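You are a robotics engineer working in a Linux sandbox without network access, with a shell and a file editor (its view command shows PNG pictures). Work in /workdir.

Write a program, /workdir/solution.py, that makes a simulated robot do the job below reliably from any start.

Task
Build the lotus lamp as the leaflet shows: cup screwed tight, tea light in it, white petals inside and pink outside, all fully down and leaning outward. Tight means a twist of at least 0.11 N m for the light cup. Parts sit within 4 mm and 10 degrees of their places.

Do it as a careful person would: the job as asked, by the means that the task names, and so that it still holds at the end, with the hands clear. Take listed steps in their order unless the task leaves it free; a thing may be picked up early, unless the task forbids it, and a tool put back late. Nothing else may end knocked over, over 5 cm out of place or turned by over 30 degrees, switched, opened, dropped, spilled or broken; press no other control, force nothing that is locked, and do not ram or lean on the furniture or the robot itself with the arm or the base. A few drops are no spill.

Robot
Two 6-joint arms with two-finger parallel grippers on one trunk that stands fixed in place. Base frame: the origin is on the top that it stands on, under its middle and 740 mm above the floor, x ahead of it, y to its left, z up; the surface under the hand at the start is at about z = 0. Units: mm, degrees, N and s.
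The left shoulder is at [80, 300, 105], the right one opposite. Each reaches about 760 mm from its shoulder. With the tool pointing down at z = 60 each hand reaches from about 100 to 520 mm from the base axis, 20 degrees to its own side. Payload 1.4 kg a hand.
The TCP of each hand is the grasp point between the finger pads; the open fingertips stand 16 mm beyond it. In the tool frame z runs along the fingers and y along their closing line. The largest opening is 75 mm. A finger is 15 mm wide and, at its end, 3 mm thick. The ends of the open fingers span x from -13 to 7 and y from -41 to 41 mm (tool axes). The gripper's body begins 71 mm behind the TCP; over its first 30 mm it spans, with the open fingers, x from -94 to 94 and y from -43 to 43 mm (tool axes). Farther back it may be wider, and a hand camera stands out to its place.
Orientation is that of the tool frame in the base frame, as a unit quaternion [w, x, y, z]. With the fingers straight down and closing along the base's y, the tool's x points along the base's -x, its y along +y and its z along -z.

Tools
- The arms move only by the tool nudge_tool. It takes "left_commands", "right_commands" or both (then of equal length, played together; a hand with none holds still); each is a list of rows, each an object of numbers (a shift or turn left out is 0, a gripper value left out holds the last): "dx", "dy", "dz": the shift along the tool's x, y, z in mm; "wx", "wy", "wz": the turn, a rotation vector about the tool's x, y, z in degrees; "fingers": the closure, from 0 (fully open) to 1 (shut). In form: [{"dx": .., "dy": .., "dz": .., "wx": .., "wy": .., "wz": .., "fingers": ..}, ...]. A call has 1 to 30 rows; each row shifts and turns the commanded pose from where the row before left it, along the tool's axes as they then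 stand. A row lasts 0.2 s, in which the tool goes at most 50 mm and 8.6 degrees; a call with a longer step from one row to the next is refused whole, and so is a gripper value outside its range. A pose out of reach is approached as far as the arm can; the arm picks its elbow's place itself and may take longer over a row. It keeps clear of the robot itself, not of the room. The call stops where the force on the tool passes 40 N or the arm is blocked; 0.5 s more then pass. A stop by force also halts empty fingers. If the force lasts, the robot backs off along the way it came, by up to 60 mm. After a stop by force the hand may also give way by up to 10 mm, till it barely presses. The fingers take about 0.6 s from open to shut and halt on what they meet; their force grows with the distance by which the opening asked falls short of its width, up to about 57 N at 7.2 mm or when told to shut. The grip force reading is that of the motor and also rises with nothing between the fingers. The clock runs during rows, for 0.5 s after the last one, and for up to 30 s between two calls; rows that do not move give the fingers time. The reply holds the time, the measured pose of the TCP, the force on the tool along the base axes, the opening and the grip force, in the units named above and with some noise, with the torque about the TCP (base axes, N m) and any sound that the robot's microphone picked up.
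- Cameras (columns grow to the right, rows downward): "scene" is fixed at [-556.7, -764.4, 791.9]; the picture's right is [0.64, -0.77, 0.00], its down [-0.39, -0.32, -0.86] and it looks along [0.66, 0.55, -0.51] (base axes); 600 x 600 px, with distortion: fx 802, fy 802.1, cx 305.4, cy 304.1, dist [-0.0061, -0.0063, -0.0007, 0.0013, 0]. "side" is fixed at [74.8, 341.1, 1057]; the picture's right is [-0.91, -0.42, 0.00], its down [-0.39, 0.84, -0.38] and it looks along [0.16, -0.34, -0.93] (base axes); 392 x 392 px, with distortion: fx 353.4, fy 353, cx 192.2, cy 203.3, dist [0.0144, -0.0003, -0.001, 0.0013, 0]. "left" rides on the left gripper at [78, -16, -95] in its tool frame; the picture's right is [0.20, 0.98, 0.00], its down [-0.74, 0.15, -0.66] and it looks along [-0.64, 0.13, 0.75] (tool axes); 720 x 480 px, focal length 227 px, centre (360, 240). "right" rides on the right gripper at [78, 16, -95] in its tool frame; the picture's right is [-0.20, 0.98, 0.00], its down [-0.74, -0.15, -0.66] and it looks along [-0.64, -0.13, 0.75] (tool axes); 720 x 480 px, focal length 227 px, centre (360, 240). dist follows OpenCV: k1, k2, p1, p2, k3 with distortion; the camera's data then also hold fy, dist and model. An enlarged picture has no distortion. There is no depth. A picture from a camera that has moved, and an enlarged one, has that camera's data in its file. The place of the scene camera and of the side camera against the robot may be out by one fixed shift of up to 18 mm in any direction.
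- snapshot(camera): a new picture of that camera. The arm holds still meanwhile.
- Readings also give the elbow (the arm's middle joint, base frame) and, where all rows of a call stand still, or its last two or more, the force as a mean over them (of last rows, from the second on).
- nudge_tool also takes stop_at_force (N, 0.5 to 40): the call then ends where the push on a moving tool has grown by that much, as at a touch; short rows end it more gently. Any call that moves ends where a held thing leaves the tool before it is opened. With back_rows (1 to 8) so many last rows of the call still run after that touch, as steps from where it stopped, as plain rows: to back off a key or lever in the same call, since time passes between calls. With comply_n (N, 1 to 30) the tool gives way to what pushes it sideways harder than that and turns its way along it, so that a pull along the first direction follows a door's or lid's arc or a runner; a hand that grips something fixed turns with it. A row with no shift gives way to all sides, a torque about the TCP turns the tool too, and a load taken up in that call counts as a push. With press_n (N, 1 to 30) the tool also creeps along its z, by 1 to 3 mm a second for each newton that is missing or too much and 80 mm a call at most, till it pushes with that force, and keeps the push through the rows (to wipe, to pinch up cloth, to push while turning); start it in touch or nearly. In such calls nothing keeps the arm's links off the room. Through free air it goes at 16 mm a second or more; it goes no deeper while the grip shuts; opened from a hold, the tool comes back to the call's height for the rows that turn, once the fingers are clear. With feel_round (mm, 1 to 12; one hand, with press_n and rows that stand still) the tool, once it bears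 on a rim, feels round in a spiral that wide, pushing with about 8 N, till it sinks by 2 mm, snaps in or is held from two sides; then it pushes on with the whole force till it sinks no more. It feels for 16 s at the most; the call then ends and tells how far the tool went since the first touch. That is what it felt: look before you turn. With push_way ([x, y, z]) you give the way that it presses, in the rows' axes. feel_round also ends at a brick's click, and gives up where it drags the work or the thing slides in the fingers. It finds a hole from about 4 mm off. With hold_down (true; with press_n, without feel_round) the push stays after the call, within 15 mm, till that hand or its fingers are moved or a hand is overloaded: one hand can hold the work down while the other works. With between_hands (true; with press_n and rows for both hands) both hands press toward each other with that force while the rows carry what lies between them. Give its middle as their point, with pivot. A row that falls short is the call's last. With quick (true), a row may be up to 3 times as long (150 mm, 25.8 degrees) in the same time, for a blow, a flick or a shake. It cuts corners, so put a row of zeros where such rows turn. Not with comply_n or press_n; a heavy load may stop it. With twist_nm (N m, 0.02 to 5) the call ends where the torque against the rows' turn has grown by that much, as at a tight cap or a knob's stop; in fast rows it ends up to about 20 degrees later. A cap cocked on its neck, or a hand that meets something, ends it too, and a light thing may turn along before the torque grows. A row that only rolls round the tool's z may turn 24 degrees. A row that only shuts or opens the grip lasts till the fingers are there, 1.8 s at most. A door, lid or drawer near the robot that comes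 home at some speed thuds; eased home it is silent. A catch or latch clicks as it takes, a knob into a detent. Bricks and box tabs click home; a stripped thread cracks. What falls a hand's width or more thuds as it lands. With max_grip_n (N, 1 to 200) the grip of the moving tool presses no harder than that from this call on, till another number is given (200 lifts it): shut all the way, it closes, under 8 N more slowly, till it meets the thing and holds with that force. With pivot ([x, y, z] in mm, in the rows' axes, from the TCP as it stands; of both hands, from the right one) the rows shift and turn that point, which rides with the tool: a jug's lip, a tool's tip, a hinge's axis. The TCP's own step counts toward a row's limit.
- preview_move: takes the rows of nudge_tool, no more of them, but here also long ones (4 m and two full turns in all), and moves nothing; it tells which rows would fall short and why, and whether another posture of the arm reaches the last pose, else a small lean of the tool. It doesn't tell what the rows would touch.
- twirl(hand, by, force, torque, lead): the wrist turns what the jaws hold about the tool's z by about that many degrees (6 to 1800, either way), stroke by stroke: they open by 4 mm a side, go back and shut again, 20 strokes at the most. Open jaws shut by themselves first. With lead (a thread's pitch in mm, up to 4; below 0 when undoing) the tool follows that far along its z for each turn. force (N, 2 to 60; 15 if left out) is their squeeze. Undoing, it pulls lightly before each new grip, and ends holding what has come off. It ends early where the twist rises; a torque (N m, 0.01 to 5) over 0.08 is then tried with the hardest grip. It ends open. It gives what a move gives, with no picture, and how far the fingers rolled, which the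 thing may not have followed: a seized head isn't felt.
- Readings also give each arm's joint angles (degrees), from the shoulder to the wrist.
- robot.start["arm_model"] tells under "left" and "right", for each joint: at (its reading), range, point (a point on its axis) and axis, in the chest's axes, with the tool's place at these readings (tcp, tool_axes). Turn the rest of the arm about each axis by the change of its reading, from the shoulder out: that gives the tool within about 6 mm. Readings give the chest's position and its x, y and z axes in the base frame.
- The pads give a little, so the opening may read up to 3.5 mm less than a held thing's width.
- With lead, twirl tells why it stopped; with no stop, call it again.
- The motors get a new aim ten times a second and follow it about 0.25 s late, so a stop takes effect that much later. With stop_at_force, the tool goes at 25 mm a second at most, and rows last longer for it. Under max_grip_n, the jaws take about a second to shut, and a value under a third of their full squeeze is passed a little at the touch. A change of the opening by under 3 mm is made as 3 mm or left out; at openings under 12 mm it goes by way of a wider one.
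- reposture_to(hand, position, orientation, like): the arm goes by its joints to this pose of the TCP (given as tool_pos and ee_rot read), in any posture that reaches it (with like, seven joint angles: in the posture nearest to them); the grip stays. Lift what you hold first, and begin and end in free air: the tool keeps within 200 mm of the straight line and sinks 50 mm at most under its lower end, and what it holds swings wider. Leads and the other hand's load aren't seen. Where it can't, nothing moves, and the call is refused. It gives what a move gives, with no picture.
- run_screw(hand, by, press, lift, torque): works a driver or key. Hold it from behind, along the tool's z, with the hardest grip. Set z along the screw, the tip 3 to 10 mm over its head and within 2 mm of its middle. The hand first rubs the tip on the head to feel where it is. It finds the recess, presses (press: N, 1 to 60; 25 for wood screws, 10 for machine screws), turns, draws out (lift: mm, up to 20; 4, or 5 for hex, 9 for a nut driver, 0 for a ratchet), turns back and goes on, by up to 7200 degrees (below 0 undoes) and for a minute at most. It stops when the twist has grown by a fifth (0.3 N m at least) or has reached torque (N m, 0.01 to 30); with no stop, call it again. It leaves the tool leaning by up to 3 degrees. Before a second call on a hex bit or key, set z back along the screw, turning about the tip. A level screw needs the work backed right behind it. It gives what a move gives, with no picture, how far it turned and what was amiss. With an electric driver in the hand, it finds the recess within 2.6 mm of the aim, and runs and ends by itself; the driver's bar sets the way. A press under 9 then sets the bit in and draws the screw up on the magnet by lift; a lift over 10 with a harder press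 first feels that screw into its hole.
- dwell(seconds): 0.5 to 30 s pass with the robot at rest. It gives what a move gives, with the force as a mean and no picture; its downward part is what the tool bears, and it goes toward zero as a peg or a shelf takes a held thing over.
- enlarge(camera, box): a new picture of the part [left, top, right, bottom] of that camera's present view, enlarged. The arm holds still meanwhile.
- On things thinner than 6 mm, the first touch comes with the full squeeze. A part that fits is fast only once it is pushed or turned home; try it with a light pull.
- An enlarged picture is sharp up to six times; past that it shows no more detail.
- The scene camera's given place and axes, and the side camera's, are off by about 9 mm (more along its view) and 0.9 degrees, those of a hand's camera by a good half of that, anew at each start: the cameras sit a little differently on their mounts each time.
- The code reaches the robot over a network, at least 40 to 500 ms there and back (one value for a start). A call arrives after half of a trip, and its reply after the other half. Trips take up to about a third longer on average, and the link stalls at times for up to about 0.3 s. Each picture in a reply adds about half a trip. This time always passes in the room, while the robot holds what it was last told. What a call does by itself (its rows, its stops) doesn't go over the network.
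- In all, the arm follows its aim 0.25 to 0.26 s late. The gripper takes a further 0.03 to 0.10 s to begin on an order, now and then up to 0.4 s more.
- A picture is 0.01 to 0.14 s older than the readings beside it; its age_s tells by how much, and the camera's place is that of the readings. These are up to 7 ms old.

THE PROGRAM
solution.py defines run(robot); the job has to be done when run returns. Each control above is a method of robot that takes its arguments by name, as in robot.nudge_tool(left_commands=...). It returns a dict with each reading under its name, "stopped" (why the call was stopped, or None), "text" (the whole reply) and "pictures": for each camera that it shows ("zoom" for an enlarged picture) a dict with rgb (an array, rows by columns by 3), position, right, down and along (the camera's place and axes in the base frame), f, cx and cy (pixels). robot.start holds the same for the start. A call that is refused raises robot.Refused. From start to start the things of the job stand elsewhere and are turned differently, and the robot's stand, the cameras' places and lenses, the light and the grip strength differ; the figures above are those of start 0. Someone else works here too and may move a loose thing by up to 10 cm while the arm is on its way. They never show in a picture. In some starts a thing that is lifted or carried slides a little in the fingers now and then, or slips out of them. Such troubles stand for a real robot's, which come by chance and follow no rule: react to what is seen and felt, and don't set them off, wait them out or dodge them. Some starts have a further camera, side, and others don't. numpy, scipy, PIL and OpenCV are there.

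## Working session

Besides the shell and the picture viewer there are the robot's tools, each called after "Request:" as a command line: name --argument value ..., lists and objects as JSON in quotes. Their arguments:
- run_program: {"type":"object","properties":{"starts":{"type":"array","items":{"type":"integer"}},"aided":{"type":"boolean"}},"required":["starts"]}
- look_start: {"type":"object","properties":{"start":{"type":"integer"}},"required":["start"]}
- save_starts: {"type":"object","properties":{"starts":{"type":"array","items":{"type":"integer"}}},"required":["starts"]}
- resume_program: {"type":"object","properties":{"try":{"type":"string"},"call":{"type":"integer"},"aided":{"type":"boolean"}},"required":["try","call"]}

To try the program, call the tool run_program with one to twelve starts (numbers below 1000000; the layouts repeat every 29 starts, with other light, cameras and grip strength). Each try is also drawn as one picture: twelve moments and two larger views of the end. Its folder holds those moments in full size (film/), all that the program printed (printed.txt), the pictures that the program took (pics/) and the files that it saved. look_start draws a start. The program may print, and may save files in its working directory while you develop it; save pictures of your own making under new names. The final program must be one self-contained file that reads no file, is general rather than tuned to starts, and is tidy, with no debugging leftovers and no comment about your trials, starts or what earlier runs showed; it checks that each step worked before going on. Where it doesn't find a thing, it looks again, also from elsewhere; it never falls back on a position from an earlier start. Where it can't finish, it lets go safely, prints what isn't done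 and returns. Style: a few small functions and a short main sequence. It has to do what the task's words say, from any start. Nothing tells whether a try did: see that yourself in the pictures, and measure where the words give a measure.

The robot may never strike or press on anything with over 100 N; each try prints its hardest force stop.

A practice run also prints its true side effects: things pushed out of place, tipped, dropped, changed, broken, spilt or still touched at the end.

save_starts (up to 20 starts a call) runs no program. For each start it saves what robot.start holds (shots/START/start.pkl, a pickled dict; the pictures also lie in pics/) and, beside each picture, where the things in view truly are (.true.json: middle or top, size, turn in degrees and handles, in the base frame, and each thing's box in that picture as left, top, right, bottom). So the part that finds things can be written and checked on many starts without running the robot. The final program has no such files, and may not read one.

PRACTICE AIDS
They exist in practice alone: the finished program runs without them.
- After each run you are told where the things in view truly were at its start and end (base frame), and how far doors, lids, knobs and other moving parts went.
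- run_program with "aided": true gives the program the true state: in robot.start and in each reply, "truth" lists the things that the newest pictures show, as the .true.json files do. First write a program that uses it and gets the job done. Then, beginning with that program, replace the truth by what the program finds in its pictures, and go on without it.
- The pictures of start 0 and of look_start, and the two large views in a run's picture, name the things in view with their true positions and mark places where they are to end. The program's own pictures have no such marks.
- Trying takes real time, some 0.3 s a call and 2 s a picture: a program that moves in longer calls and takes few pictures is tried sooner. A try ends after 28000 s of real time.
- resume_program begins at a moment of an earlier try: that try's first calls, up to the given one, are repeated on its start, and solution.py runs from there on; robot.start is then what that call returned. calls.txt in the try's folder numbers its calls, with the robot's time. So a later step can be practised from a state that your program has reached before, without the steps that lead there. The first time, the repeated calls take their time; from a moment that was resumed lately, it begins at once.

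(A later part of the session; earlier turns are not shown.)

```bash
cd /workdir; cat src/e_calibrate.py src/f_cell.py
```

```text
# ---------------------------------------------------------------- finding the base, calibrating the arms

def base_place(view, near, within):
    """Where a picture shows a yellow disc in a green ring, within that distance of `near`."""
    steps = np.arange(-within - 76, within + 77, 3.)
    radius = np.hypot(*np.meshgrid(*[np.arange(-75, 76, 3.)] * 2))
    disc, ring = [(zone / zone.sum()).astype(np.float32) for zone in ((radius > 26) & (radius < 47), (radius > 52) & (radius < 72))]
    top, tier = [view.colours(grid(near[0] + steps, near[1] + steps, [z])).reshape(len(steps), -1) for z in (YELLOW_TOP, GREEN_TOP)]
    score = sum(cv2.matchTemplate(image.astype(np.float32), kernel, cv2.TM_CCORR) for image, kernel in (
        (1. * (top == YELLOW) - (top == GREEN) - np.isin(top, (TABLE, WOOD)), disc),
        (1. * (tier == GREEN) - .5 * (tier == YELLOW) - np.isin(tier, (TABLE, WOOD)), ring)))
    i, j = np.unravel_index(score.argmax(), score.shape)
    return shift(near[0] + steps[i + 25], near[1] + steps[j + 25]) if score.max() > .35 else None


def base_turn(view, pose):
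    """The pose turned, by 36 degrees at most, so that its slots lie on the dark places."""
    poses = pose @ turn('z', np.arange(-36, 36.))
    inside, beside = [view.field('light', view.project(apply(poses, apply(BASE.slots, spots).reshape(-1, 3))))
                      for spots in (grid((-6, 6), (-1.5, 1.5), [0]), grid((-14, 14), (-1.5, 1.5), [0]))]
    return poses[np.nansum(beside - inside, 1).argmax()]


def sight_base(view, guess, within):
    """The base's pose in one picture, or None. It is sought within that distance of the guess."""
    def sure(found):
        return found.share > .72 and found.count > 50

    found = fit(BASE, guess, [view], (3, 3, 3, 1, 1, 2), (3, 2, 1.2, 1, 1))
    place = None if sure(found) and within < 20 else base_place(view, guess[:2, 3], within)
    if place is not None:
        pose = fit(DRUM, place @ turn('z', twist(guess)[5]), [view], (15, 15, 15, 3, 3, 1), (10, 7, 4, 2)).pose
        for reaches in ((4, 3), (4, 3, 2, 1.2, 1, 1)):
            found = fit(BASE, base_turn(view, pose), [view], (15, 15, 15, 5, 5, 15), reaches)
            pose = found.pose
    return found if sure(found) else None


@dataclass
class Sighting:
    """The base as one arm's camera saw it."""
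    arm: Arm
    q: np.ndarray
    seen: np.ndarray
    weight: np.ndarray

    @classmethod
    def of(cls, view, found):
        spread = 4 * found.spread + np.diag([.3, .3, .3, .08, .08, .08]) ** 2
        return cls(view.arm, view.q, view.inverse @ found.pose @ shift(*BASE.centre), inv(np.linalg.cholesky(spread)))


def adjust(arms, sightings, moved_at=None):
    """The arms' errors and the base's last pose that explain the sightings best, and the misfit of each.
    If `moved_at` is given, the base was moved just before that sighting."""
    count = len(Arm.DOUBT)
    q, seen, weights = [np.array([getattr(s, key) for s in sightings]) for key in ('q', 'seen', 'weight')]
    later = np.arange(len(sightings)) >= (moved_at or 0)

    def tops(x):
        poses = np.zeros((len(sightings), 4, 4))
        for arm, errors in zip(arms, x[:-6].reshape(2, count)):
            own = np.array([s.arm is arm for s in sightings])
            poses[own] = arm.camera(q[own], errors) @ seen[own]
        return poses

    def misfits(x):
        poses, (east, north, yaw) = tops(x), np.where(later[:, None], x[-3:], x[-6:-3]).T
        turned = twist(poses @ turn('z', -yaw))
        turned[:, 5] = (turned[:, 5] + 36) % 72 - 36
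        off = (weights @ (turned - np.c_[east, north, np.full(len(q), YELLOW_TOP), np.zeros((len(q), 3))])[..., None])[..., 0]
        return np.r_[off.ravel(), x[:-6] / np.tile(Arm.DOUBT, 2)]

    x = np.r_[arms[0].errors, arms[1].errors, np.zeros(6)]
    x[-6:] = twist(tops(x)[[0, -1]])[:, [0, 1, 5]].ravel()
    result = least_squares(misfits, x, x_scale='jac', ftol=1e-4)
    errors, (east, north, yaw) = result.x[:-6].reshape(2, count), result.x[-3:]
    return result.cost, errors, shift(east, north) @ turn('z', yaw), norm(result.fun[:6 * len(q)].reshape(-1, 6))


# ---------------------------------------------------------------- moving and looking

LEAN = .45      # of the leaflet


def joint_line(start, end, step):
    count = int(norm((end - start) * LEVERS) / step) + 1
    return np.linspace(start, end, count + 1)[1:]


def ball_gaps(centres, radii, others, other_radii):
    """For each ball, the gap to the nearest of the others."""
    gaps = np.full(centres.shape[:-1], 99.)
    reach = radii[:, None] + 30
    near = ((centres > (others - other_radii[:, None]).min(0) - reach)
            & (centres < (others + other_radii[:, None]).max(0) + reach)).all(-1)
    gaps[near] = (cdist(centres[near], others) - other_radii).min(1)
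    return np.where(near, gaps - radii, 99.)


def in_sight(eyes, points, centres, radii, beyond=0.):
    """For each eye and point: whether the line through them misses the balls, up to so far beyond the point."""
    rays, offsets = points - eyes[:, None], centres - eyes[:, None]
    along = unit(rays) @ offsets.transpose(0, 2, 1)
    hit = (offsets ** 2).sum(-1)[:, None] - along ** 2 < radii ** 2
    return ~(hit & (along > 0) & (along < norm(rays)[..., None] + beyond)).any(-1)


class Cell:
    """The robot in its room. It moves the arms clear of all that is known to be there."""
    MAST = np.vstack([circle(45, 20), circle(45, 60), *[circle(30, z, 12) for z in range(80, 500, 20)]])

    def __init__(self, robot):
        self.robot = robot
        self.arms = [Arm(name, robot.start) for name in ('left', 'right')]
        self.forget()

    def forget(self):
        """Takes the table for unknown: the arms then stay high above it and well before the leaflet."""
        self.floor, self.wall, self.obstacles = 100., 500., {}
        self.put('mast', self.MAST)

    def other(self, arm):
        return self.arms[arm is self.arms[0]]

    def put(self, key, points):
        """Enters an obstacle; with None, takes it out."""
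        self.obstacles.pop(key, None)
        if points is not None:
            self.obstacles[key] = points
        self.tree = cKDTree(np.vstack(list(self.obstacles.values())))

    def room_gaps(self, points):
        """Distances from the table, the things on it and the leaflet that leans back behind them."""
        x, _, z = np.moveaxis(points, -1, 0)
        gaps = np.minimum(z - self.floor, .9 * (self.wall + LEAN * z - x))
        low = (z < 220) | (x < 120) | (x > 500)
        gaps[low] = np.minimum(gaps[low], self.tree.query(points[low], distance_upper_bound=80)[0])
        return gaps

    def clearance(self, arm, q, width=None, laden=True, alone=False):
        """The least gap of the arm and its load at these joint angles; more room is left far from the fingertips."""
        centres, radii = arm.balls(q, width)
        radii = radii + arm.padding
        own = norm(centres[..., 64:90:2, None, :] - centres[..., None, 98:, :]) - radii[64:90:2, None] - radii[98:]
        centres, radii = centres[..., :101, :], radii[:101]
        if laden and arm.load:
            centres = np.concatenate([centres, apply(arm.tool(q) @ arm.hold, arm.load.balls)], -2)
            radii = np.r_[radii, np.full(len(arm.load.balls), 2.)]
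        gaps = self.room_gaps(centres) - radii
        if not alone:
            gaps = np.minimum(gaps, ball_gaps(centres, radii, *self.other(arm).body()))
        wrist = apply(turn('z', -q[..., 0]) @ chain(q)[4], np.zeros(3))[..., 0]
        guard = arm.guard(q, arm.width if width is None else width)
        return np.minimum.reduce([gaps.min(-1), own.min((-1, -2)) + 15, 3 * (guard - 3), wrist - 40])

    def command(self, mover, tool, **arguments):
        try:
            reply = dict(getattr(self.robot, tool)(**arguments))
        except self.robot.Refused as refusal:
            raise Trouble('a move was refused: %s' % refusal) from None
        if 'out of reach' in reply['text']:
            reply['stopped'] = reply['stopped'] or 'out of reach'
        for arm in self.arms:
            arm.read(reply)
            if reply['stopped'] and arm is mover or max(apart(arm.aim, arm.reading) / np.array([20, 5])) > 1:
                arm.aim, arm.trim = arm.reading, np.zeros(6)
        for arm in self.arms:
            if arm.load and arm.width < 3.5:
                part, arm.load = arm.load, None
                raise Trouble('the %s slipped out of the fingers' % part.name)
        return reply

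    def follow(self, arm, path, **options):
        """Drives through these joint angles, a row each. Tells why it stopped, or None."""
        for poses in np.array_split(arm.shoulder @ chain(np.array(path) + arm.trim)[-1], (len(path) + 29) // 30):
            steps = twist(inv(np.concatenate([[arm.aim], poses[:-1]])) @ poses)
            arm.aim = poses[-1]
            stopped = self.rows(arm, [dict(zip(('dx', 'dy', 'dz', 'wx', 'wy', 'wz'), step)) for step in steps.tolist()], **options)
            if stopped:
                return stopped
        return None

    def rows(self, arm, rows, **options):
        return self.command(arm, 'nudge_tool', **{arm.name + '_commands': rows}, **options)['stopped']

    def open_to(self, arm, width):
        arm.pinching, arm.load = False, None
        self.rows(arm, [{'fingers': float(np.clip(1 - width / 75, 0, 1))}])

    def shut(self, arm, force):
        arm.pinching = True
        self.rows(arm, [{'fingers': 1.}], max_grip_n=force)

    def slide(self, arm, pose, step=20., **options):
        """Moves the tool straight to a true pose."""
        path, spare = arm.solve(between(arm.tool(arm.goal()), pose, step, min(step, 7)))
        if spare.min() < -2:
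            raise Trouble('the straight way leaves the reach of the arm')
        return self.follow(arm, path, **options)

    def withdraw(self, arm, pose):
        """Moves the tool straight toward a true pose, as far as the arm reaches."""
        path, spare = arm.solve(between(arm.tool(arm.goal()), pose, 10, 5))
        within = np.minimum.accumulate(np.minimum(spare + 2, arm.guard(path, arm.width))) > 0
        if within.any():
            self.follow(arm, path[within])

    def settle(self, arm, point, tolerance, rounds):
        """Makes up for the joints' friction, till this point of the tool is where it was sent. Tells how far off it stays."""
        goal = arm.goal()
        for left in range(rounds, -1, -1):
            miss = norm(apply(arm.tool(), point) - apply(arm.tool(goal), point))
            if miss < tolerance or miss > 6 or not left:
                return miss
            arm.trim = np.clip(arm.trim + .8 * (goal - arm.q), -1.5, 1.5)
            self.follow(arm, [goal])

    def route(self, arm, goal):
        """Joint angles to pass on a free way to the goal."""
        ends = np.array([arm.q, goal])
        tight = np.minimum(self.clearance(arm, ends), 12) - 1.5
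        if tight[1] < -4:
            raise Trouble('no room for the %s arm at its goal' % arm.name)

        def free(start, end):
            path = joint_line(start, end, 10)
            wanted = np.minimum((tight + .1 * norm((path[:, None] - ends) * LEVERS)).min(1), 12)
            return all((self.clearance(arm, path[i::4]) > wanted[i::4]).all() for i in range(min(4, len(path))))

        if free(*ends):
            return [goal]
        trees = [[[end]] for end in ends]
        for attempt in range(500):
            spread = np.array([10, 12, 12, 15, 15, 20]) * (.5 + attempt / 50) ** .5
            share = RNG.choice([0, .5, 1])
            via = np.clip(ends[0] + share * (ends[1] - ends[0]) + [0, -12, 0, 0, 0, 0] + spread * RNG.normal(size=6), LOW + 3, HIGH - 3)
            if self.clearance(arm, via) < 12 or via[2] < 22 or not 10 < via[1:4].sum() < 270:
                continue
            ways = [next((way + [via] for way in [tree[0], *sorted(tree[1:], key=lambda w: norm((w[-1] - via) * LEVERS))[:2]]
                          if free(way[-1], via)), None) for tree in trees]
            if all(ways):
                return ways[0][1:] + ways[1][-2::-1]
            for tree, way in zip(trees, ways):
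                tree += [way] if way else []
        raise Trouble('no free way for the %s arm' % arm.name)

    def travel(self, arm, goal, opening=None):
        """Goes to these joint angles by a free way, with the fingers so far open."""
        if opening is not None and opening < arm.width - 1:
            self.open_to(arm, opening)
        arm.trim = np.zeros(6)
        path, start = [], arm.goal()
        for end in self.route(arm, goal):
            shares = np.linspace(0, 1, 101)
            poses = chain(start + shares[:, None] * (end - start))[-1]
            distance, angle = apart(poses[:-1], poses[1:])
            effort = np.r_[0, np.cumsum(np.maximum(distance / 45, angle / 8))]
            shares = np.interp(np.linspace(0, effort[-1], int(effort[-1]) + 2)[1:], effort, shares)
            path += [*(start + shares[:, None] * (end - start)), end]
            start = end
        stopped = self.follow(arm, path[:-1])
        if stopped or max(apart(arm.tool(), arm.tool(goal)) / np.array([18, 5])) > 1:
            raise Trouble('the %s arm was held up: %s' % (arm.name, stopped))
        if opening is not None and opening > arm.width + 1:
            self.open_to(arm, opening)

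    def park(self, arm):
        if abs(arm.q - arm.rest).max() > 3:
            self.travel(arm, arm.rest)

    def look(self, arm, target=None, radius=None):
        """A picture from the arm's camera, enlarged around the target if there is one."""
        if target is None:
            picture = self.robot.snapshot(camera=arm.name)['pictures'][arm.name]
        else:
            x, y, z = apply(inv(arm.camera(arm.q)), target)
            half = np.clip(227 * radius * norm([x, y, z]) / z ** 2, 40, 240) * np.array([1.5, 1])
            middle = np.clip(227 * np.array([x, y]) / z + (360, 240), half, (720, 480) - half)
            box = [int(edge) for edge in (*(middle - half), *(middle + half))]
            picture = self.robot.enlarge(camera=arm.name, box=box)['pictures']['zoom']
        view = View(arm, picture)
        for body in self.arms:
            centres, radii = body.balls(body.q)
            for name, lump in LUMPS.items():
                if body is not arm or name != 'camera':
                    view.hide(centres[lump], radii[lump] * 1.15 + .7)
        return view

    def viewpoints(self, arm, target, near, far, elevation=30., count=4000):
        """Free joint angles from which the camera looks at the target, and the directions it is seen from."""
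        ways = unit(RNG.normal(size=(count, 3)) + [0, 0, .7])
        ways = ways[ways[:, 2] > np.sin(np.radians(elevation))]
        roll, down, aside, distance = RNG.uniform((0, -28, -27, near), (360, -14, 27, far), (len(ways), 4)).T
        cameras = shift(*(target + ways * distance[:, None]).T) @ facing(-ways) @ turn('z', roll) @ turn('y', aside) @ turn('x', down)
        q, spare = arm.solve(cameras @ inv(arm.eye()))
        q, ways, eyes = [values[spare > 4][:300] for values in (q, ways, cameras[:, :3, 3])]
        centres, radii = arm.balls(q)
        good = in_sight(eyes, target[None], centres[:, 93:], radii[93:] + 25)[:, 0] & (self.clearance(arm, q) > 14)
        good &= ball_gaps(centres, radii + 15, *self.other(arm).body()).min(-1) > 25
        return q[good], ways[good]

    def visible(self, arm, eyes, points):
        """Which of the points the arm's camera sees from each of these places."""
        near = [apply(body.tool() @ body.hold, body.load.skin) for body in self.arms if body.load]
        near = np.vstack(near + [self.tree.data[self.tree.query_ball_point(points.mean(0), 130)]])
        near = near[(cdist(near, points).min(1) > 7) & (near[:, 2] > points[:, 2].min())]
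        near = np.unique(np.round(near / 6) * 6, axis=0)
        centres, radii = self.other(arm).balls(self.other(arm).q)
        return in_sight(eyes, points, near, 4.5) & in_sight(eyes, points, centres, radii * 1.15 + 1, 1e3)
```

```bash
cd /workdir; cat src/g_setup.py src/g_survey.py
```

```text
def telling_views(cell, arm, target, count):
    """Viewpoints on the base that together tell most about the arm's errors, in a short order."""
    q, _ = cell.viewpoints(arm, target, 150, max(300, norm(target - arm.shoulder[:3, 3]) - 250), 38, 12000)
    q = q[cell.visible(arm, arm.camera(q)[:, :3, 3], target + circle(40, count=6)).mean(1) > .8]
    if not len(q):
        raise Trouble('the %s arm cannot see the base' % arm.name)
    top = shift(*target)
    seen = inv(arm.camera(q)) @ top
    slopes = np.stack([twist(inv(top) @ arm.camera(q, arm.errors + change) @ seen) for change in np.diag(Arm.DOUBT)], -1)
    slopes /= np.array([.4, .4, .5, .2, .2, .15])[:, None] * np.maximum(norm(seen[:, :3, 3]) / 200, 1)[:, None, None]
    gains, known, chosen = slopes.transpose(0, 2, 1) @ slopes, np.eye(len(Arm.DOUBT)), []
    for _ in range(count):
        best = np.linalg.slogdet(known + gains)[1].argmax()
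        known, chosen = known + gains[best], chosen + [q[best]]
        gains[best] = 0
    return short_order(arm.q, chosen)


def short_order(start, stops):
    stops, ordered = list(stops), [start]
    while stops:
        ordered.append(stops.pop(np.argmin([abs(stop - ordered[-1]).max() for stop in stops])))
    return ordered[1:]


def search_base(cell, arm):
    """Looks over the table till the base is in view."""
    middle = np.array([400., 80, 50])
    for attempt in range(8):
        q, ways = cell.viewpoints(arm, middle + attempt * RNG.normal(0, 20, 3) * [1, 2, 0], 280, 420, 35)
        cell.travel(arm, q[(norm((q - arm.q) * LEVERS) - 500 * ways[:, 2]).argmin()])
        view = cell.look(arm)
        place = base_place(view, middle, 300)
        if place is not None and place[0, 3] < 560:
            return place
    raise Trouble('the base is not to be seen')


def look_at_base(cell, arm, base):
    """A picture of the base from where the arm stands and the base's pose in it; wider if it isn't where it was."""
    for radius, within in ((105, 45), (230, 140)):
        view = cell.look(arm, apply(base, BASE.centre), radius)
        found = sight_base(view, base, within)
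        if found:
            break
    return view, found


def find_base(cell, arm, base):
    """The pose that the base has now."""
    for attempt in range(5):
        guess = base if attempt < 2 else search_base(cell, arm) @ turn('z', twist(base)[5])
        q, ways = cell.viewpoints(arm, apply(guess, BASE.centre), 170, 380, 40)
        if len(q):
            cell.travel(arm, q[(norm((q - arm.q) * LEVERS) * RNG.uniform(1, 1 + attempt, len(q)) - 900 * ways[:, 2]).argmin()])
            _, found = look_at_base(cell, arm, guess)
            if found:
                return upright(found.pose)
    raise Trouble('the base cannot be measured')


def calibrate(cell):
    """Learns both arms' errors from many looks at the base, and returns the base's pose."""
    sightings, base = [], None
    for arm, count in zip(cell.arms * 3, (2, 7, 6, 1, 3, 3)):
        cell.park(cell.other(arm))
        base = search_base(cell, arm) if base is None else base
        for q in telling_views(cell, arm, apply(base, BASE.centre), count):
            cell.travel(arm, q)
            view, found = look_at_base(cell, arm, base)
            if found:
                sightings.append(Sighting.of(view, found))
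                base = upright(found.pose)
        if min(sum(s.arm is arm for s in sightings) for arm in cell.arms) < 6 or count > 3:
            continue
        cost, errors, base, misfits = adjust(cell.arms, sightings)
        if misfits.max() > 8:
            cost, errors, base, misfits = min((adjust(cell.arms, sightings, k) for k in range(1, len(sightings))), key=lambda r: r[0])
        if misfits.max() <= 8:
            cell.arms[0].errors, cell.arms[1].errors = errors
            return base
        sightings.pop(misfits.argmax())
    raise Trouble('the arms could not be calibrated')


# ---------------------------------------------------------------- surveying the table

def sharpness(eyes, points, seen):
    """For each eye and point: what a picture tells of the point's place, as an inverse covariance."""
    rays = points - eyes[:, None]
    across = np.eye(3) - unit(rays)[..., :, None] * unit(rays)[..., None, :]
    return across * (seen / (.3 + norm(rays) / 500))[..., None, None] ** 2


def overviews(cell, arm, middle, told, places, count=7):
    """Wide pictures that add most to what is `told` of the places on the arm's side of the table."""
    cell.park(cell.other(arm))
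    cell.open_to(arm, 15)
    targets = grid((150, 320, 500), middle + np.arange(-400, 401, 160), [0])
    q = np.vstack([cell.viewpoints(arm, target, 260, 400, 45, 600)[0][:30] for target in targets if target[1] * arm.side > -100])
    centres, radii = arm.balls(q)
    clear = (centres[:, :93, 2].min(1) > 170) & (abs(centres[:, :93, 1] - middle).max(1) < 600)
    q, centres = q[clear], centres[clear]
    cameras = arm.camera(q)
    rays, eyes = apply(inv(cameras), places), cameras[:, :3, 3]
    seen = ((abs(rays[..., :2]) < rays[..., 2:] * [1.5, 1]).all(-1) & in_sight(eyes, places, centres[:, 1::2], radii[1::2] + 5)
            & in_sight(eyes, places, *[balls[90:] for balls in cell.other(arm).body()]))
    gains, chosen = sharpness(eyes, places, seen * unit(eyes[:, None] - places)[..., 2]), []
    for _ in range(count):
        best = (np.linalg.slogdet(told + gains)[1] @ (places[:, 1] * arm.side > -100)).argmax()
        told += gains[best]
        chosen.append(q[best])
        gains[best] = 0
    for q in short_order(arm.q, chosen):
        cell.travel(arm, q)
        view = cell.look(arm)
        view.slack = 1.
        yield view


class Evidence:
    """For each little cube of the space over the table: the share of the pictures that show each colour there."""
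    STEP, SHAPE = 4., (175, 311, 26)
    KINDS = dict(LOOKS, gold={YELLOW: 1, WOOD: 1}, table={TABLE: 1}, foreign={OTHER: 1, GREEN: 1})

    def __init__(self, views, middle):
        self.views, self.origin = views, np.array([24, middle - 620, 1])
        places = self.origin + self.STEP * grid(*map(range, self.SHAPE[:2]), [0])
        values = np.array([[looks.get(kind, 0) for kind in range(HIDDEN)] for looks in self.KINDS.values()])
        shares = np.zeros((len(values), len(places), self.SHAPE[2]), np.float32)
        for layer in range(self.SHAPE[2]):
            points, votes = places + (0, 0, self.STEP * layer), np.zeros((HIDDEN + 1, len(places)))
            for view in views:
                votes[view.colours(points), np.arange(len(points))] += np.minimum(view.scale(points), 1) ** 2
            shares[..., layer] = values @ votes[:HIDDEN] / (votes[:HIDDEN].sum(0) + .1)
        self.shares = dict(zip(self.KINDS, shares.reshape(-1, *self.SHAPE)))
        self.places = places.reshape(*self.SHAPE[:2], 3)[..., :2]
        self.solid = self.shares['table'] < .01

    def cubes(self, points):
        return tuple(np.clip(np.rint((points - self.origin) / self.STEP).astype(int), 0, np.array(self.SHAPE) - 1).T)

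    def footprint(self, points):
        """The places on the table under these points, with a margin."""
        marks = np.zeros(self.SHAPE[:2], bool)
        marks[self.cubes(points)[:2]] = True
        return ndimage.binary_fill_holes(ndimage.maximum_filter(marks, 5))

    def explain(self, points):
        """Clears the colours at, over and under the points of a thing that is known."""
        marks = np.zeros(self.SHAPE, bool)
        marks[self.cubes(points)] = True
        marks = ndimage.maximum_filter(marks, (3, 3, 11))
        for kind in ('white', 'pink', 'gold', 'table'):
            self.shares[kind][marks] = 0

    def best(self, part, near):
        """How well the part can explain the colours near that point (at most 1), and at which pose."""
        fields = [(self.shares[colour] - self.shares['table'], self.shares[colour]) for colour, _, _ in part.probes]
        middle = shift(*-part.probes[0][1].mean(0))

        def sample(field, points):
            return ndimage.map_coordinates(field, np.moveaxis((points - self.origin) / self.STEP, -1, 0), order=1, mode='nearest')

        def score(poses):
            inside, outside = [np.concatenate([sample(field[k], apply(poses @ middle, probe[1 + k]))
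                                               for field, probe in zip(fields, part.probes)], -1) for k in (0, 1)]
            lowest = apply(poses @ middle, part.balls)[..., 2].min(-1)
            likely = np.minimum(.03 * lowest, 0) - .004 * np.maximum(lowest - 8, 0) + .05 * poses[..., 2, 2]
            return inside.mean(-1) - 1.3 * outside.mean(-1) + likely

        seeds = near + RNG.normal(size=(4000, 3)) * [9, 9, 9]
        poses = shift(*seeds.T) @ turn('z', RNG.uniform(0, 360, len(seeds))) @ turn('x', RNG.uniform(0, 360, len(seeds)))
        scores = score(poses)
        for step, keep in zip(np.geomspace(6, 1, 30), np.geomspace(120, 6, 30).astype(int)):
            poses = poses[np.argsort(-scores)[:keep]]
            tries = poses[:, None] @ motion(RNG.normal(size=(keep, 16, 6)) * step * [1, 1, 1, 2, 2, 3] * RNG.random((keep, 16, 1)))
            tries[:, 0] = poses
            scores = score(tries)
            poses, scores = tries[np.arange(keep), scores.argmax(1)], scores.max(1)
        return scores.max(), Thing(part, poses[scores.argmax()] @ middle)

    def find(self, parts, allowed):
        """The likeliest things in the allowed places, one at most for each of these parts, which are of one colour."""
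        found, untried = [], allowed.copy()
        like = self.shares[parts[0].probes[0][0]]
        for _ in range(len(parts) + 3):
            blobs = ndimage.uniform_filter(like - self.shares['table'], (6, 6, 3)) - .8 * ndimage.uniform_filter(like, (25, 25, 3))
            blobs = np.where(untried[..., None], blobs[..., :19] - .01 * np.arange(19), -1)
            spot = self.origin + self.STEP * np.array(np.unravel_index(blobs.argmax(), blobs.shape))
            untried &= norm(self.places - spot[:2]) > 15
            score, thing = max((self.best(part, spot) for part in dict.fromkeys(parts)), key=lambda item: item[0])
            if score > .3:
                fitted = best_fit(thing.part, thing.part.guesses(thing.pose), self.views, (8, 6, 4, 3, 2, 2))
                self.explain(np.vstack([thing.skin(), apply(fitted.pose, thing.part.skin)]))
                found.append((score + fitted.share, Thing(thing.part, fitted.pose)))
        ranked = [thing for score, thing in sorted(found, key=lambda item: -item[0]) if score > .85]
        return [thing for part in dict.fromkeys(parts) for thing in [t for t in ranked if t.part is part][:parts.count(part)]]

    def racks(self):
        wood, racks = (self.shares['wood'] - self.shares['table'])[..., 6], []
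        for _ in range(3):
            blobs = ndimage.uniform_filter(wood, 47, mode='constant', cval=-1)
            if blobs.max() > .6:
                place = self.places.reshape(-1, 2)[blobs.argmax()]
                guesses = [(shift(*place) @ turn('z', yaw), (9, 9, 1, .2, .2, 9)) for yaw in range(0, 180, 30)]
                found = best_fit(RACK, guesses, self.views, (16, 12, 8, 5, 3, 2))
                wood = np.where(norm(self.places - place) < 130, -1, wood)
                racks += [Thing(RACK, upright(found.pose))] if found.share > .5 else []
        return racks

    def leaflet(self, known):
        """Points on the card that stands at the back: it begins where the table is not seen any farther."""
        covered = ndimage.minimum_filter1d(self.solid[..., 0] & ~known, 7, axis=0, origin=-3) & (self.places[..., 0] > 470)
        foot = np.where(covered, self.places[..., 0], 760).min(0)
        foot = ndimage.minimum_filter(ndimage.grey_closing(foot, 45), 9) - 2
        return np.vstack([np.c_[foot + LEAN * z, self.places[0, :, 1], np.full(len(foot), z)][::2] for z in range(0, 280, 7)])

    def clutter(self, known):
        """Points on the low things that are none of the known ones."""
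        far = ~ndimage.maximum_filter(known, 11)[..., None]
        solid = (self.solid & (far | (self.shares['foreign'] > .6)))[..., 1:8]
        solid &= ndimage.uniform_filter(solid.astype(np.float32), 3) > .3
        solid &= ~ndimage.binary_erosion(np.pad(solid, ((0, 0), (0, 0), (1, 0)), constant_values=True))[..., 1:]
        return self.origin + self.STEP * (np.argwhere(solid) + (0, 0, 1))


def read_table(views, lamp, middle, wanted):
    """The wanted parts that these pictures show, and points on all else. `lamp` holds points on the lamp."""
    evidence = Evidence(views, middle)
    racks = evidence.racks()
    on_racks, on_lamp = evidence.footprint(np.vstack([Cell.MAST[:1]] + [rack.skin() for rack in racks])), evidence.footprint(lamp)
    evidence.explain(np.vstack([lamp, Cell.MAST[Cell.MAST[:, 2] < 100]]))
    large = ndimage.grey_opening(evidence.solid[..., 1] & ~on_racks & ~on_lamp, 20, mode='nearest')
    allowed = ~ndimage.maximum_filter(large, 5) & (abs(evidence.places[..., 1] - middle) < 575)
    things = []
    for colour, places in (('pink', allowed), ('white', allowed), ('gold', allowed & ~on_racks & ~on_lamp)):
        parts = [part for part in wanted if part.probes[0][0] == colour]
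        things += evidence.find(parts, places) if parts else []
    known = on_racks | on_lamp | evidence.footprint(np.vstack([lamp] + [thing.skin() for thing in things]))
    evidence.solid[on_lamp] = False
    return things, np.vstack([evidence.leaflet(known), evidence.clutter(known)] + [rack.skin() for rack in racks])
```

```bash
cd /workdir; cat src/h_grips.py src/i_hands.py src/j_lamp.py; cat solution.py
```

```text
# ---------------------------------------------------------------- ways to hold a part

TIP = 16.
PLAY = {'wall': (2, .3, 2, .7, 2, .7), 'tab edges': (2.5, .4, 2.5, 1.5, 6, 2), 'blade edges': (2.5, .7, 2.5, 4, 8, 4)}


@dataclass(eq=False)
class Grip:
    name: str
    pose: np.ndarray    # of the tool in the part's frame
    width: float
    opening: float      # to come and go with
    cost: float


def grips_at(name, frame, width, spare, depths, angles, cost=0.):
    """Grips that close along the frame's y, on its origin, from these directions and so deep."""
    return [Grip(name, frame @ turn('y', angle) @ turn('z', flip) @ shift(.4 * depth - 2, 0, depth - TIP),
                 width, min(width + spare, 75), cost + 4 / depth)
            for angle in angles for flip in (0, 180) for depth in depths]


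@functools.cache
def grips_of(part):
    """A petal is held by its edges only: on something as thin as its faces the squeeze jumps and cracks it."""
    if part is CUP or part is LIGHT:
        width, height = (45.6, 22.) if part is CUP else (38., 19.)
        return [grip for around in range(0, 180, 15) for lean in (0, -12, 12, -24, 24)
                for grip in grips_at('wall', turn('z', around) @ shift(z=height), width, 14, [6.], [180 + lean], abs(lean) / 6)]
    around, across = np.arange(0, 360, 10.), turn('z', 90)
    grips = grips_at('tab edges', shift(z=12) @ across, 18., 12, (2., 4., 7.), around)
    corners = part.half(part.STATIONS, [1]).reshape(2, -1, 3).mean(0)
    for i, j in ((3, 3), (2, 3), (3, 2), (2, 4), (4, 2), (1, 4), (4, 1)):
        one, other = corners[i], corners[j] * [-1, 1, 1]
        frame = shift(*(one + other) / 2) @ facing(one - other) @ turn('x', 90)
        grips += grips_at('blade edges', frame, norm(one - other) + 1.5, 12, (4., 9.), around, 1 + abs(i - j) / 4)
    skin = cKDTree(part.skin)

    def roomy(grip):
        centres, radii = gripper_balls(1, [grip.width + 1, grip.opening, grip.opening])
        return (skin.query(apply(grip.pose @ shift(z=[0, -10, -25]), centres))[0] - radii).min() > -.3

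    return [grip for grip in grips if roomy(grip)]


def reach(cell, arm, grips, stations, enough=1.):
    """For each grip: the least clearance over stations of (part's pose, mm drawn back, opening beyond the
    grip's width or None for all it needs), and the least distance from the arm's limits."""
    poses, widths, openings = [np.array([getattr(grip, key) for grip in grips]) for key in ('pose', 'width', 'opening')]
    solved = [arm.solve(pose @ poses @ shift(z=-back)) for pose, back, _ in stations]
    spare = np.min([spare for _, spare in solved], 0)
    gaps = np.where(spare > 2.5, 99., -99.)
    for (q, _), (_, _, wider) in zip(solved, stations):
        left = gaps > enough
        if left.any():
            width = openings if wider is None else widths + wider
            gaps[left] = np.minimum(gaps[left], cell.clearance(arm, q[left], width[left], laden=False, alone=True))
    return gaps, spare


def options(cell, arm, grips, stations, enough):
    """The grips that work at these stations, each with a cost."""
    gaps, spare = reach(cell, arm, grips, stations, enough)
    costs = np.exp(-np.minimum(gaps.clip(-3), 9) / 2) * 3 + 8 / spare.clip(1)
    return {grip: grip.cost + cost for grip, gap, cost in zip(grips, gaps, costs) if gap > enough}


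def picks(cell, arm, part, pose, enough=.3):
    stations = [(pose, back, None) for back in (0, 15, 45)] + [(shift(z=up) @ pose, 0, 0) for up in (15, 35)]
    return options(cell, arm, grips_of(part), stations, enough)


def placings(cell, arm, part, pose, grips, above, enough=1.):
    stations = [(pose, back, 8) for back in (0, 12, 30)] + [(shift(z=up) @ pose, 0, 0) for up in (above / 2, above)]
    return options(cell, arm, grips, stations, enough)


@functools.cache
def room_between(side, giver, taker):
    """The gap between two grippers on one part, while one comes and the other goes."""
    (first, first_radii), (second, second_radii) = gripper_balls(side, giver.opening), gripper_balls(-side, taker.opening)
    return min((cdist(apply(giver.pose @ shift(z=-gone), first), apply(taker.pose @ shift(z=-coming), second))
                - first_radii[:, None] - second_radii).min() for gone, coming in ((0, 0), (25, 0), (0, 25)))


MEETINGS = shift(*RNG.uniform((200, -110, 150), (400, 110, 330), (5000, 3)).T) @ motion(
    np.c_[np.zeros((5000, 3)), Rotation.random(5000, RNG).as_rotvec(degrees=True)])


def meeting(cell, giver, given, taker, taken):
    """A pose of the part in free air at which both arms can hold it, or None."""
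    poses, spares = MEETINGS, np.full(len(MEETINGS), 30.)
    for arm, grip, back in ((giver, given, 0), (taker, taken, 0), (giver, given, 45), (taker, taken, 45)):
        spares = np.minimum(spares, arm.solve(poses @ grip.pose @ shift(z=-back))[1])
        poses, spares = poses[spares > 8], spares[spares > 8]
    for pose in poses[np.argsort(-spares)[:12]]:
        q = [arm.solve(pose @ grip.pose @ shift(z=[0, -45]))[0] for arm, grip in ((giver, given), (taker, taken))]
        (first, first_radii), (second, second_radii) = giver.balls(q[0][0], 40), taker.balls(q[1][0], 40)
        gaps = cdist(first, second) - first_radii[:, None] - second_radii
        if min(gaps[90:].min(), gaps[:, 90:].min()) > 25 and all(
                cell.clearance(arm, angles, 60, laden=False, alone=True).min() > 20 for arm, angles in zip((giver, taker), q)):
            return pose
    return None


# ---------------------------------------------------------------- measuring, taking and passing parts

FINGERTIPS, PADS = np.array([0, 0, TIP]), np.array([0, 0, TIP - 5])
APPROACH = 45.
GRIP_FORCE = 20.


def plain_behind(eyes, points):
    """For each eye and point: whether the point is seen against the table, not the leaflet or the room."""
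    rays = points - eyes[:, None]
    ground = points + rays * (points[:, 2] / np.maximum(-rays[..., 2], 1e-3))[..., None]
    return (ground[..., 0] > -50) & (ground[..., 0] < 580) & (abs(ground[..., 1]) < 700)


def close_views(cell, arm, points, radius, count=2, elevation=30., known=()):
    """Enlarged pictures that best tell where these points are, beyond what the `known` views tell."""
    def gains(eyes, seen):
        rays = target - eyes
        across = np.eye(3) - unit(rays)[:, :, None] * unit(rays)[:, None]
        return across * (seen ** 2 / (.3 + norm(rays) / 500) ** 2)[:, None, None]

    target, points = points.mean(0), points[::len(points) // 20 + 1]
    q = np.vstack([cell.viewpoints(arm, target, near, far, elevation)[0] for near, far in ((130, 230), (230, 420))])
    eyes = arm.camera(q)[:, :3, 3]
    gain = gains(eyes, (cell.visible(arm, eyes, points) * (.3 + .7 * plain_behind(eyes, points))).mean(1))
    views, told = [], np.eye(3) / 4 + sum(gains(view.pose[None, :3, 3], .5)[0] for view in known)
    for _ in range(min(count, len(q))):
        best = (np.linalg.slogdet(told + gain)[1] - norm((q - arm.q) * LEVERS) / 800).argmax()
        told, gain[best] = told + gain[best], 0
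        cell.travel(arm, q[best])
        views.append(cell.look(arm, target, radius))
        views[-1].slack = 1.2
    return views


def sure(found):
    return found.share > .6 and found.count > 30


def measure(cell, arm, part, pose, doubt=(6, 6, 6, 8, 8, 8)):
    """The part's pose from two close looks, and these."""
    views = close_views(cell, arm, apply(pose, part.balls), norm(part.skin - part.centre).max() + 18)
    found = fit(part, pose, views, doubt)
    if not sure(found):
        raise Trouble('the %s is not where it was' % part.name)
    return found.pose, views


def play(arm, more=(1.5, 1.5, 1.5, .5, .5, .5)):
    """Covariance of the pose of the part in the hand: it may shift and turn between the pads."""
    tool = arm.tool()
    lever = apply(tool @ arm.hold, arm.load.centre) - apply(tool, PADS)
    slopes = np.kron(np.eye(2), tool[:3, :3])
    slopes[:3, 3:] = np.radians(np.cross(tool[:3, :3].T, lever)).T
    return (slopes * np.square(PLAY[arm.grip.name])) @ slopes.T + np.diag(np.square(more))


def seize(cell, arm, part, pose, grip, views):
    """From the approach pose: looks once more, moves in and shuts the fingers on the part."""
    view = cell.look(arm, apply(pose, part.centre), norm(part.skin - part.centre).max() + 10)
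    if plain_behind(view.pose[None, :3, 3], apply(pose, part.balls)).mean() > .7:
        view.slack = .4
        pose = fit(part, pose, views + [view], (3, 3, 3, 2, 2, 2), (4, 3, 2, 1.2, 1)).pose
    cell.slide(arm, pose @ grip.pose @ shift(z=-10), 12)
    cell.slide(arm, pose @ grip.pose, 4)
    cell.settle(arm, FINGERTIPS, 1.2)
    cell.shut(arm, GRIP_FORCE)
    if not -4.5 < arm.width - grip.width < 2.5:
        raise Trouble('the fingers missed the %s' % part.name)
    pads = shift(*PADS)
    slid = twist(inv(arm.tool() @ pads) @ pose @ grip.pose @ pads) * [1, 0, 1, 0, 1, 0]
    arm.load, arm.grip, arm.hold = part, grip, pads @ motion(slid) @ inv(grip.pose @ pads)


def chains(cell, part, pose, places, above):
    """Ways to bring the part to one of the places, the best first: each is the place and a list of (arm, grip)."""
    first = {arm: picks(cell, arm, part, pose) for arm in cell.arms}
    last = {arm: {} for arm in cell.arms}
    for arm, (key, place) in itertools.product(cell.arms, places.items()):
        for grip, cost in placings(cell, arm, part, place, grips_of(part), above).items():
            last[arm][grip] = min(last[arm].get(grip, (99, key)), (cost, key))
    ways = []
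    for arm in cell.arms:
        other = cell.other(arm)
        for grip, cost in sorted(first[arm].items(), key=lambda item: item[1])[:40]:
            if grip in last[arm]:
                ways.append((cost + last[arm][grip][0], last[arm][grip][1], [(arm, grip)]))
            ways += [(cost + more + 3, key, [(arm, grip), (other, taken)])
                     for taken, (more, key) in sorted(last[other].items(), key=lambda item: item[1])[:60]]
    for cost, key, steps in sorted(ways, key=lambda way: way[0]):
        if len(steps) == 1:
            yield cost, key, steps, None
        elif room_between(steps[0][0].side, steps[0][1], steps[1][1]) > 4:
            place = meeting(cell, *steps[0], *steps[1])
            if place is not None:
                yield cost, key, steps, place


def pick_up(cell, arm, thing, grip, views):
    cell.travel(arm, arm.solve(thing.pose @ grip.pose @ shift(z=-APPROACH))[0], grip.opening)
    cell.put(thing, None)
    seize(cell, arm, thing.part, thing.pose, grip, views)
    cell.slide(arm, shift(z=35) @ arm.tool(arm.goal()), 12)


def let_go(cell, arm, opening, back=APPROACH):
    cell.open_to(arm, opening)
    arm.load = None
    cell.slide(arm, arm.tool(arm.goal()) @ shift(z=-back), 15)


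def hand_over(cell, giver, taker, taken, place):
    part = giver.load
    cell.park(taker)
    cell.travel(giver, giver.solve(place @ giver.grip.pose)[0])
    pose, views = measure(cell, taker, part, giver.tool() @ giver.hold, play(giver, (2, 2, 2, 1, 1, 1)))
    giver.hold = inv(giver.tool()) @ pose
    cell.travel(taker, taker.solve(pose @ taken.pose @ shift(z=-APPROACH))[0], taken.opening)
    seize(cell, taker, part, pose, taken, views)
    let_go(cell, giver, giver.grip.opening)


# ---------------------------------------------------------------- building the lamp

def anchor(view, base):
    """Shifts the picture's camera so that it shows the base where it is taken to be. Tells whether that worked."""
    view.slack = .01
    found = fit(BASE, base, [view], (2, 2, 2, .3, .3, .5), (4, 3, 2, 1.2, 1, 1))
    view.place(base @ inv(found.pose) @ view.pose)
    view.slack = .2
    return found


def sight_load(cell, arm, base, points):
    """Measures the part in the hand against the base, with both cameras."""
    part, pose = arm.load, arm.tool() @ arm.hold
    views = [cell.look(arm, points.mean(0), 85)]
    views += close_views(cell, cell.other(arm), points, 85, 2, 22)
    founds = [anchor(view, base) for view in views]
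    found = fit(part, pose, views, play(arm))
    arm.hold = inv(arm.tool()) @ found.pose
    return found, views, founds
import sys
sys.path.insert(0,'/workdir/dev')
from aid import *
def run(robot):
    R=Log(robot); cell=Cell(R); SNAP[0]=False
    base=calibrate(cell); n=R.n
    views=overviews(cell,base)
    save(cell,'survey',base=base,first=n,run=os.getcwd())
```

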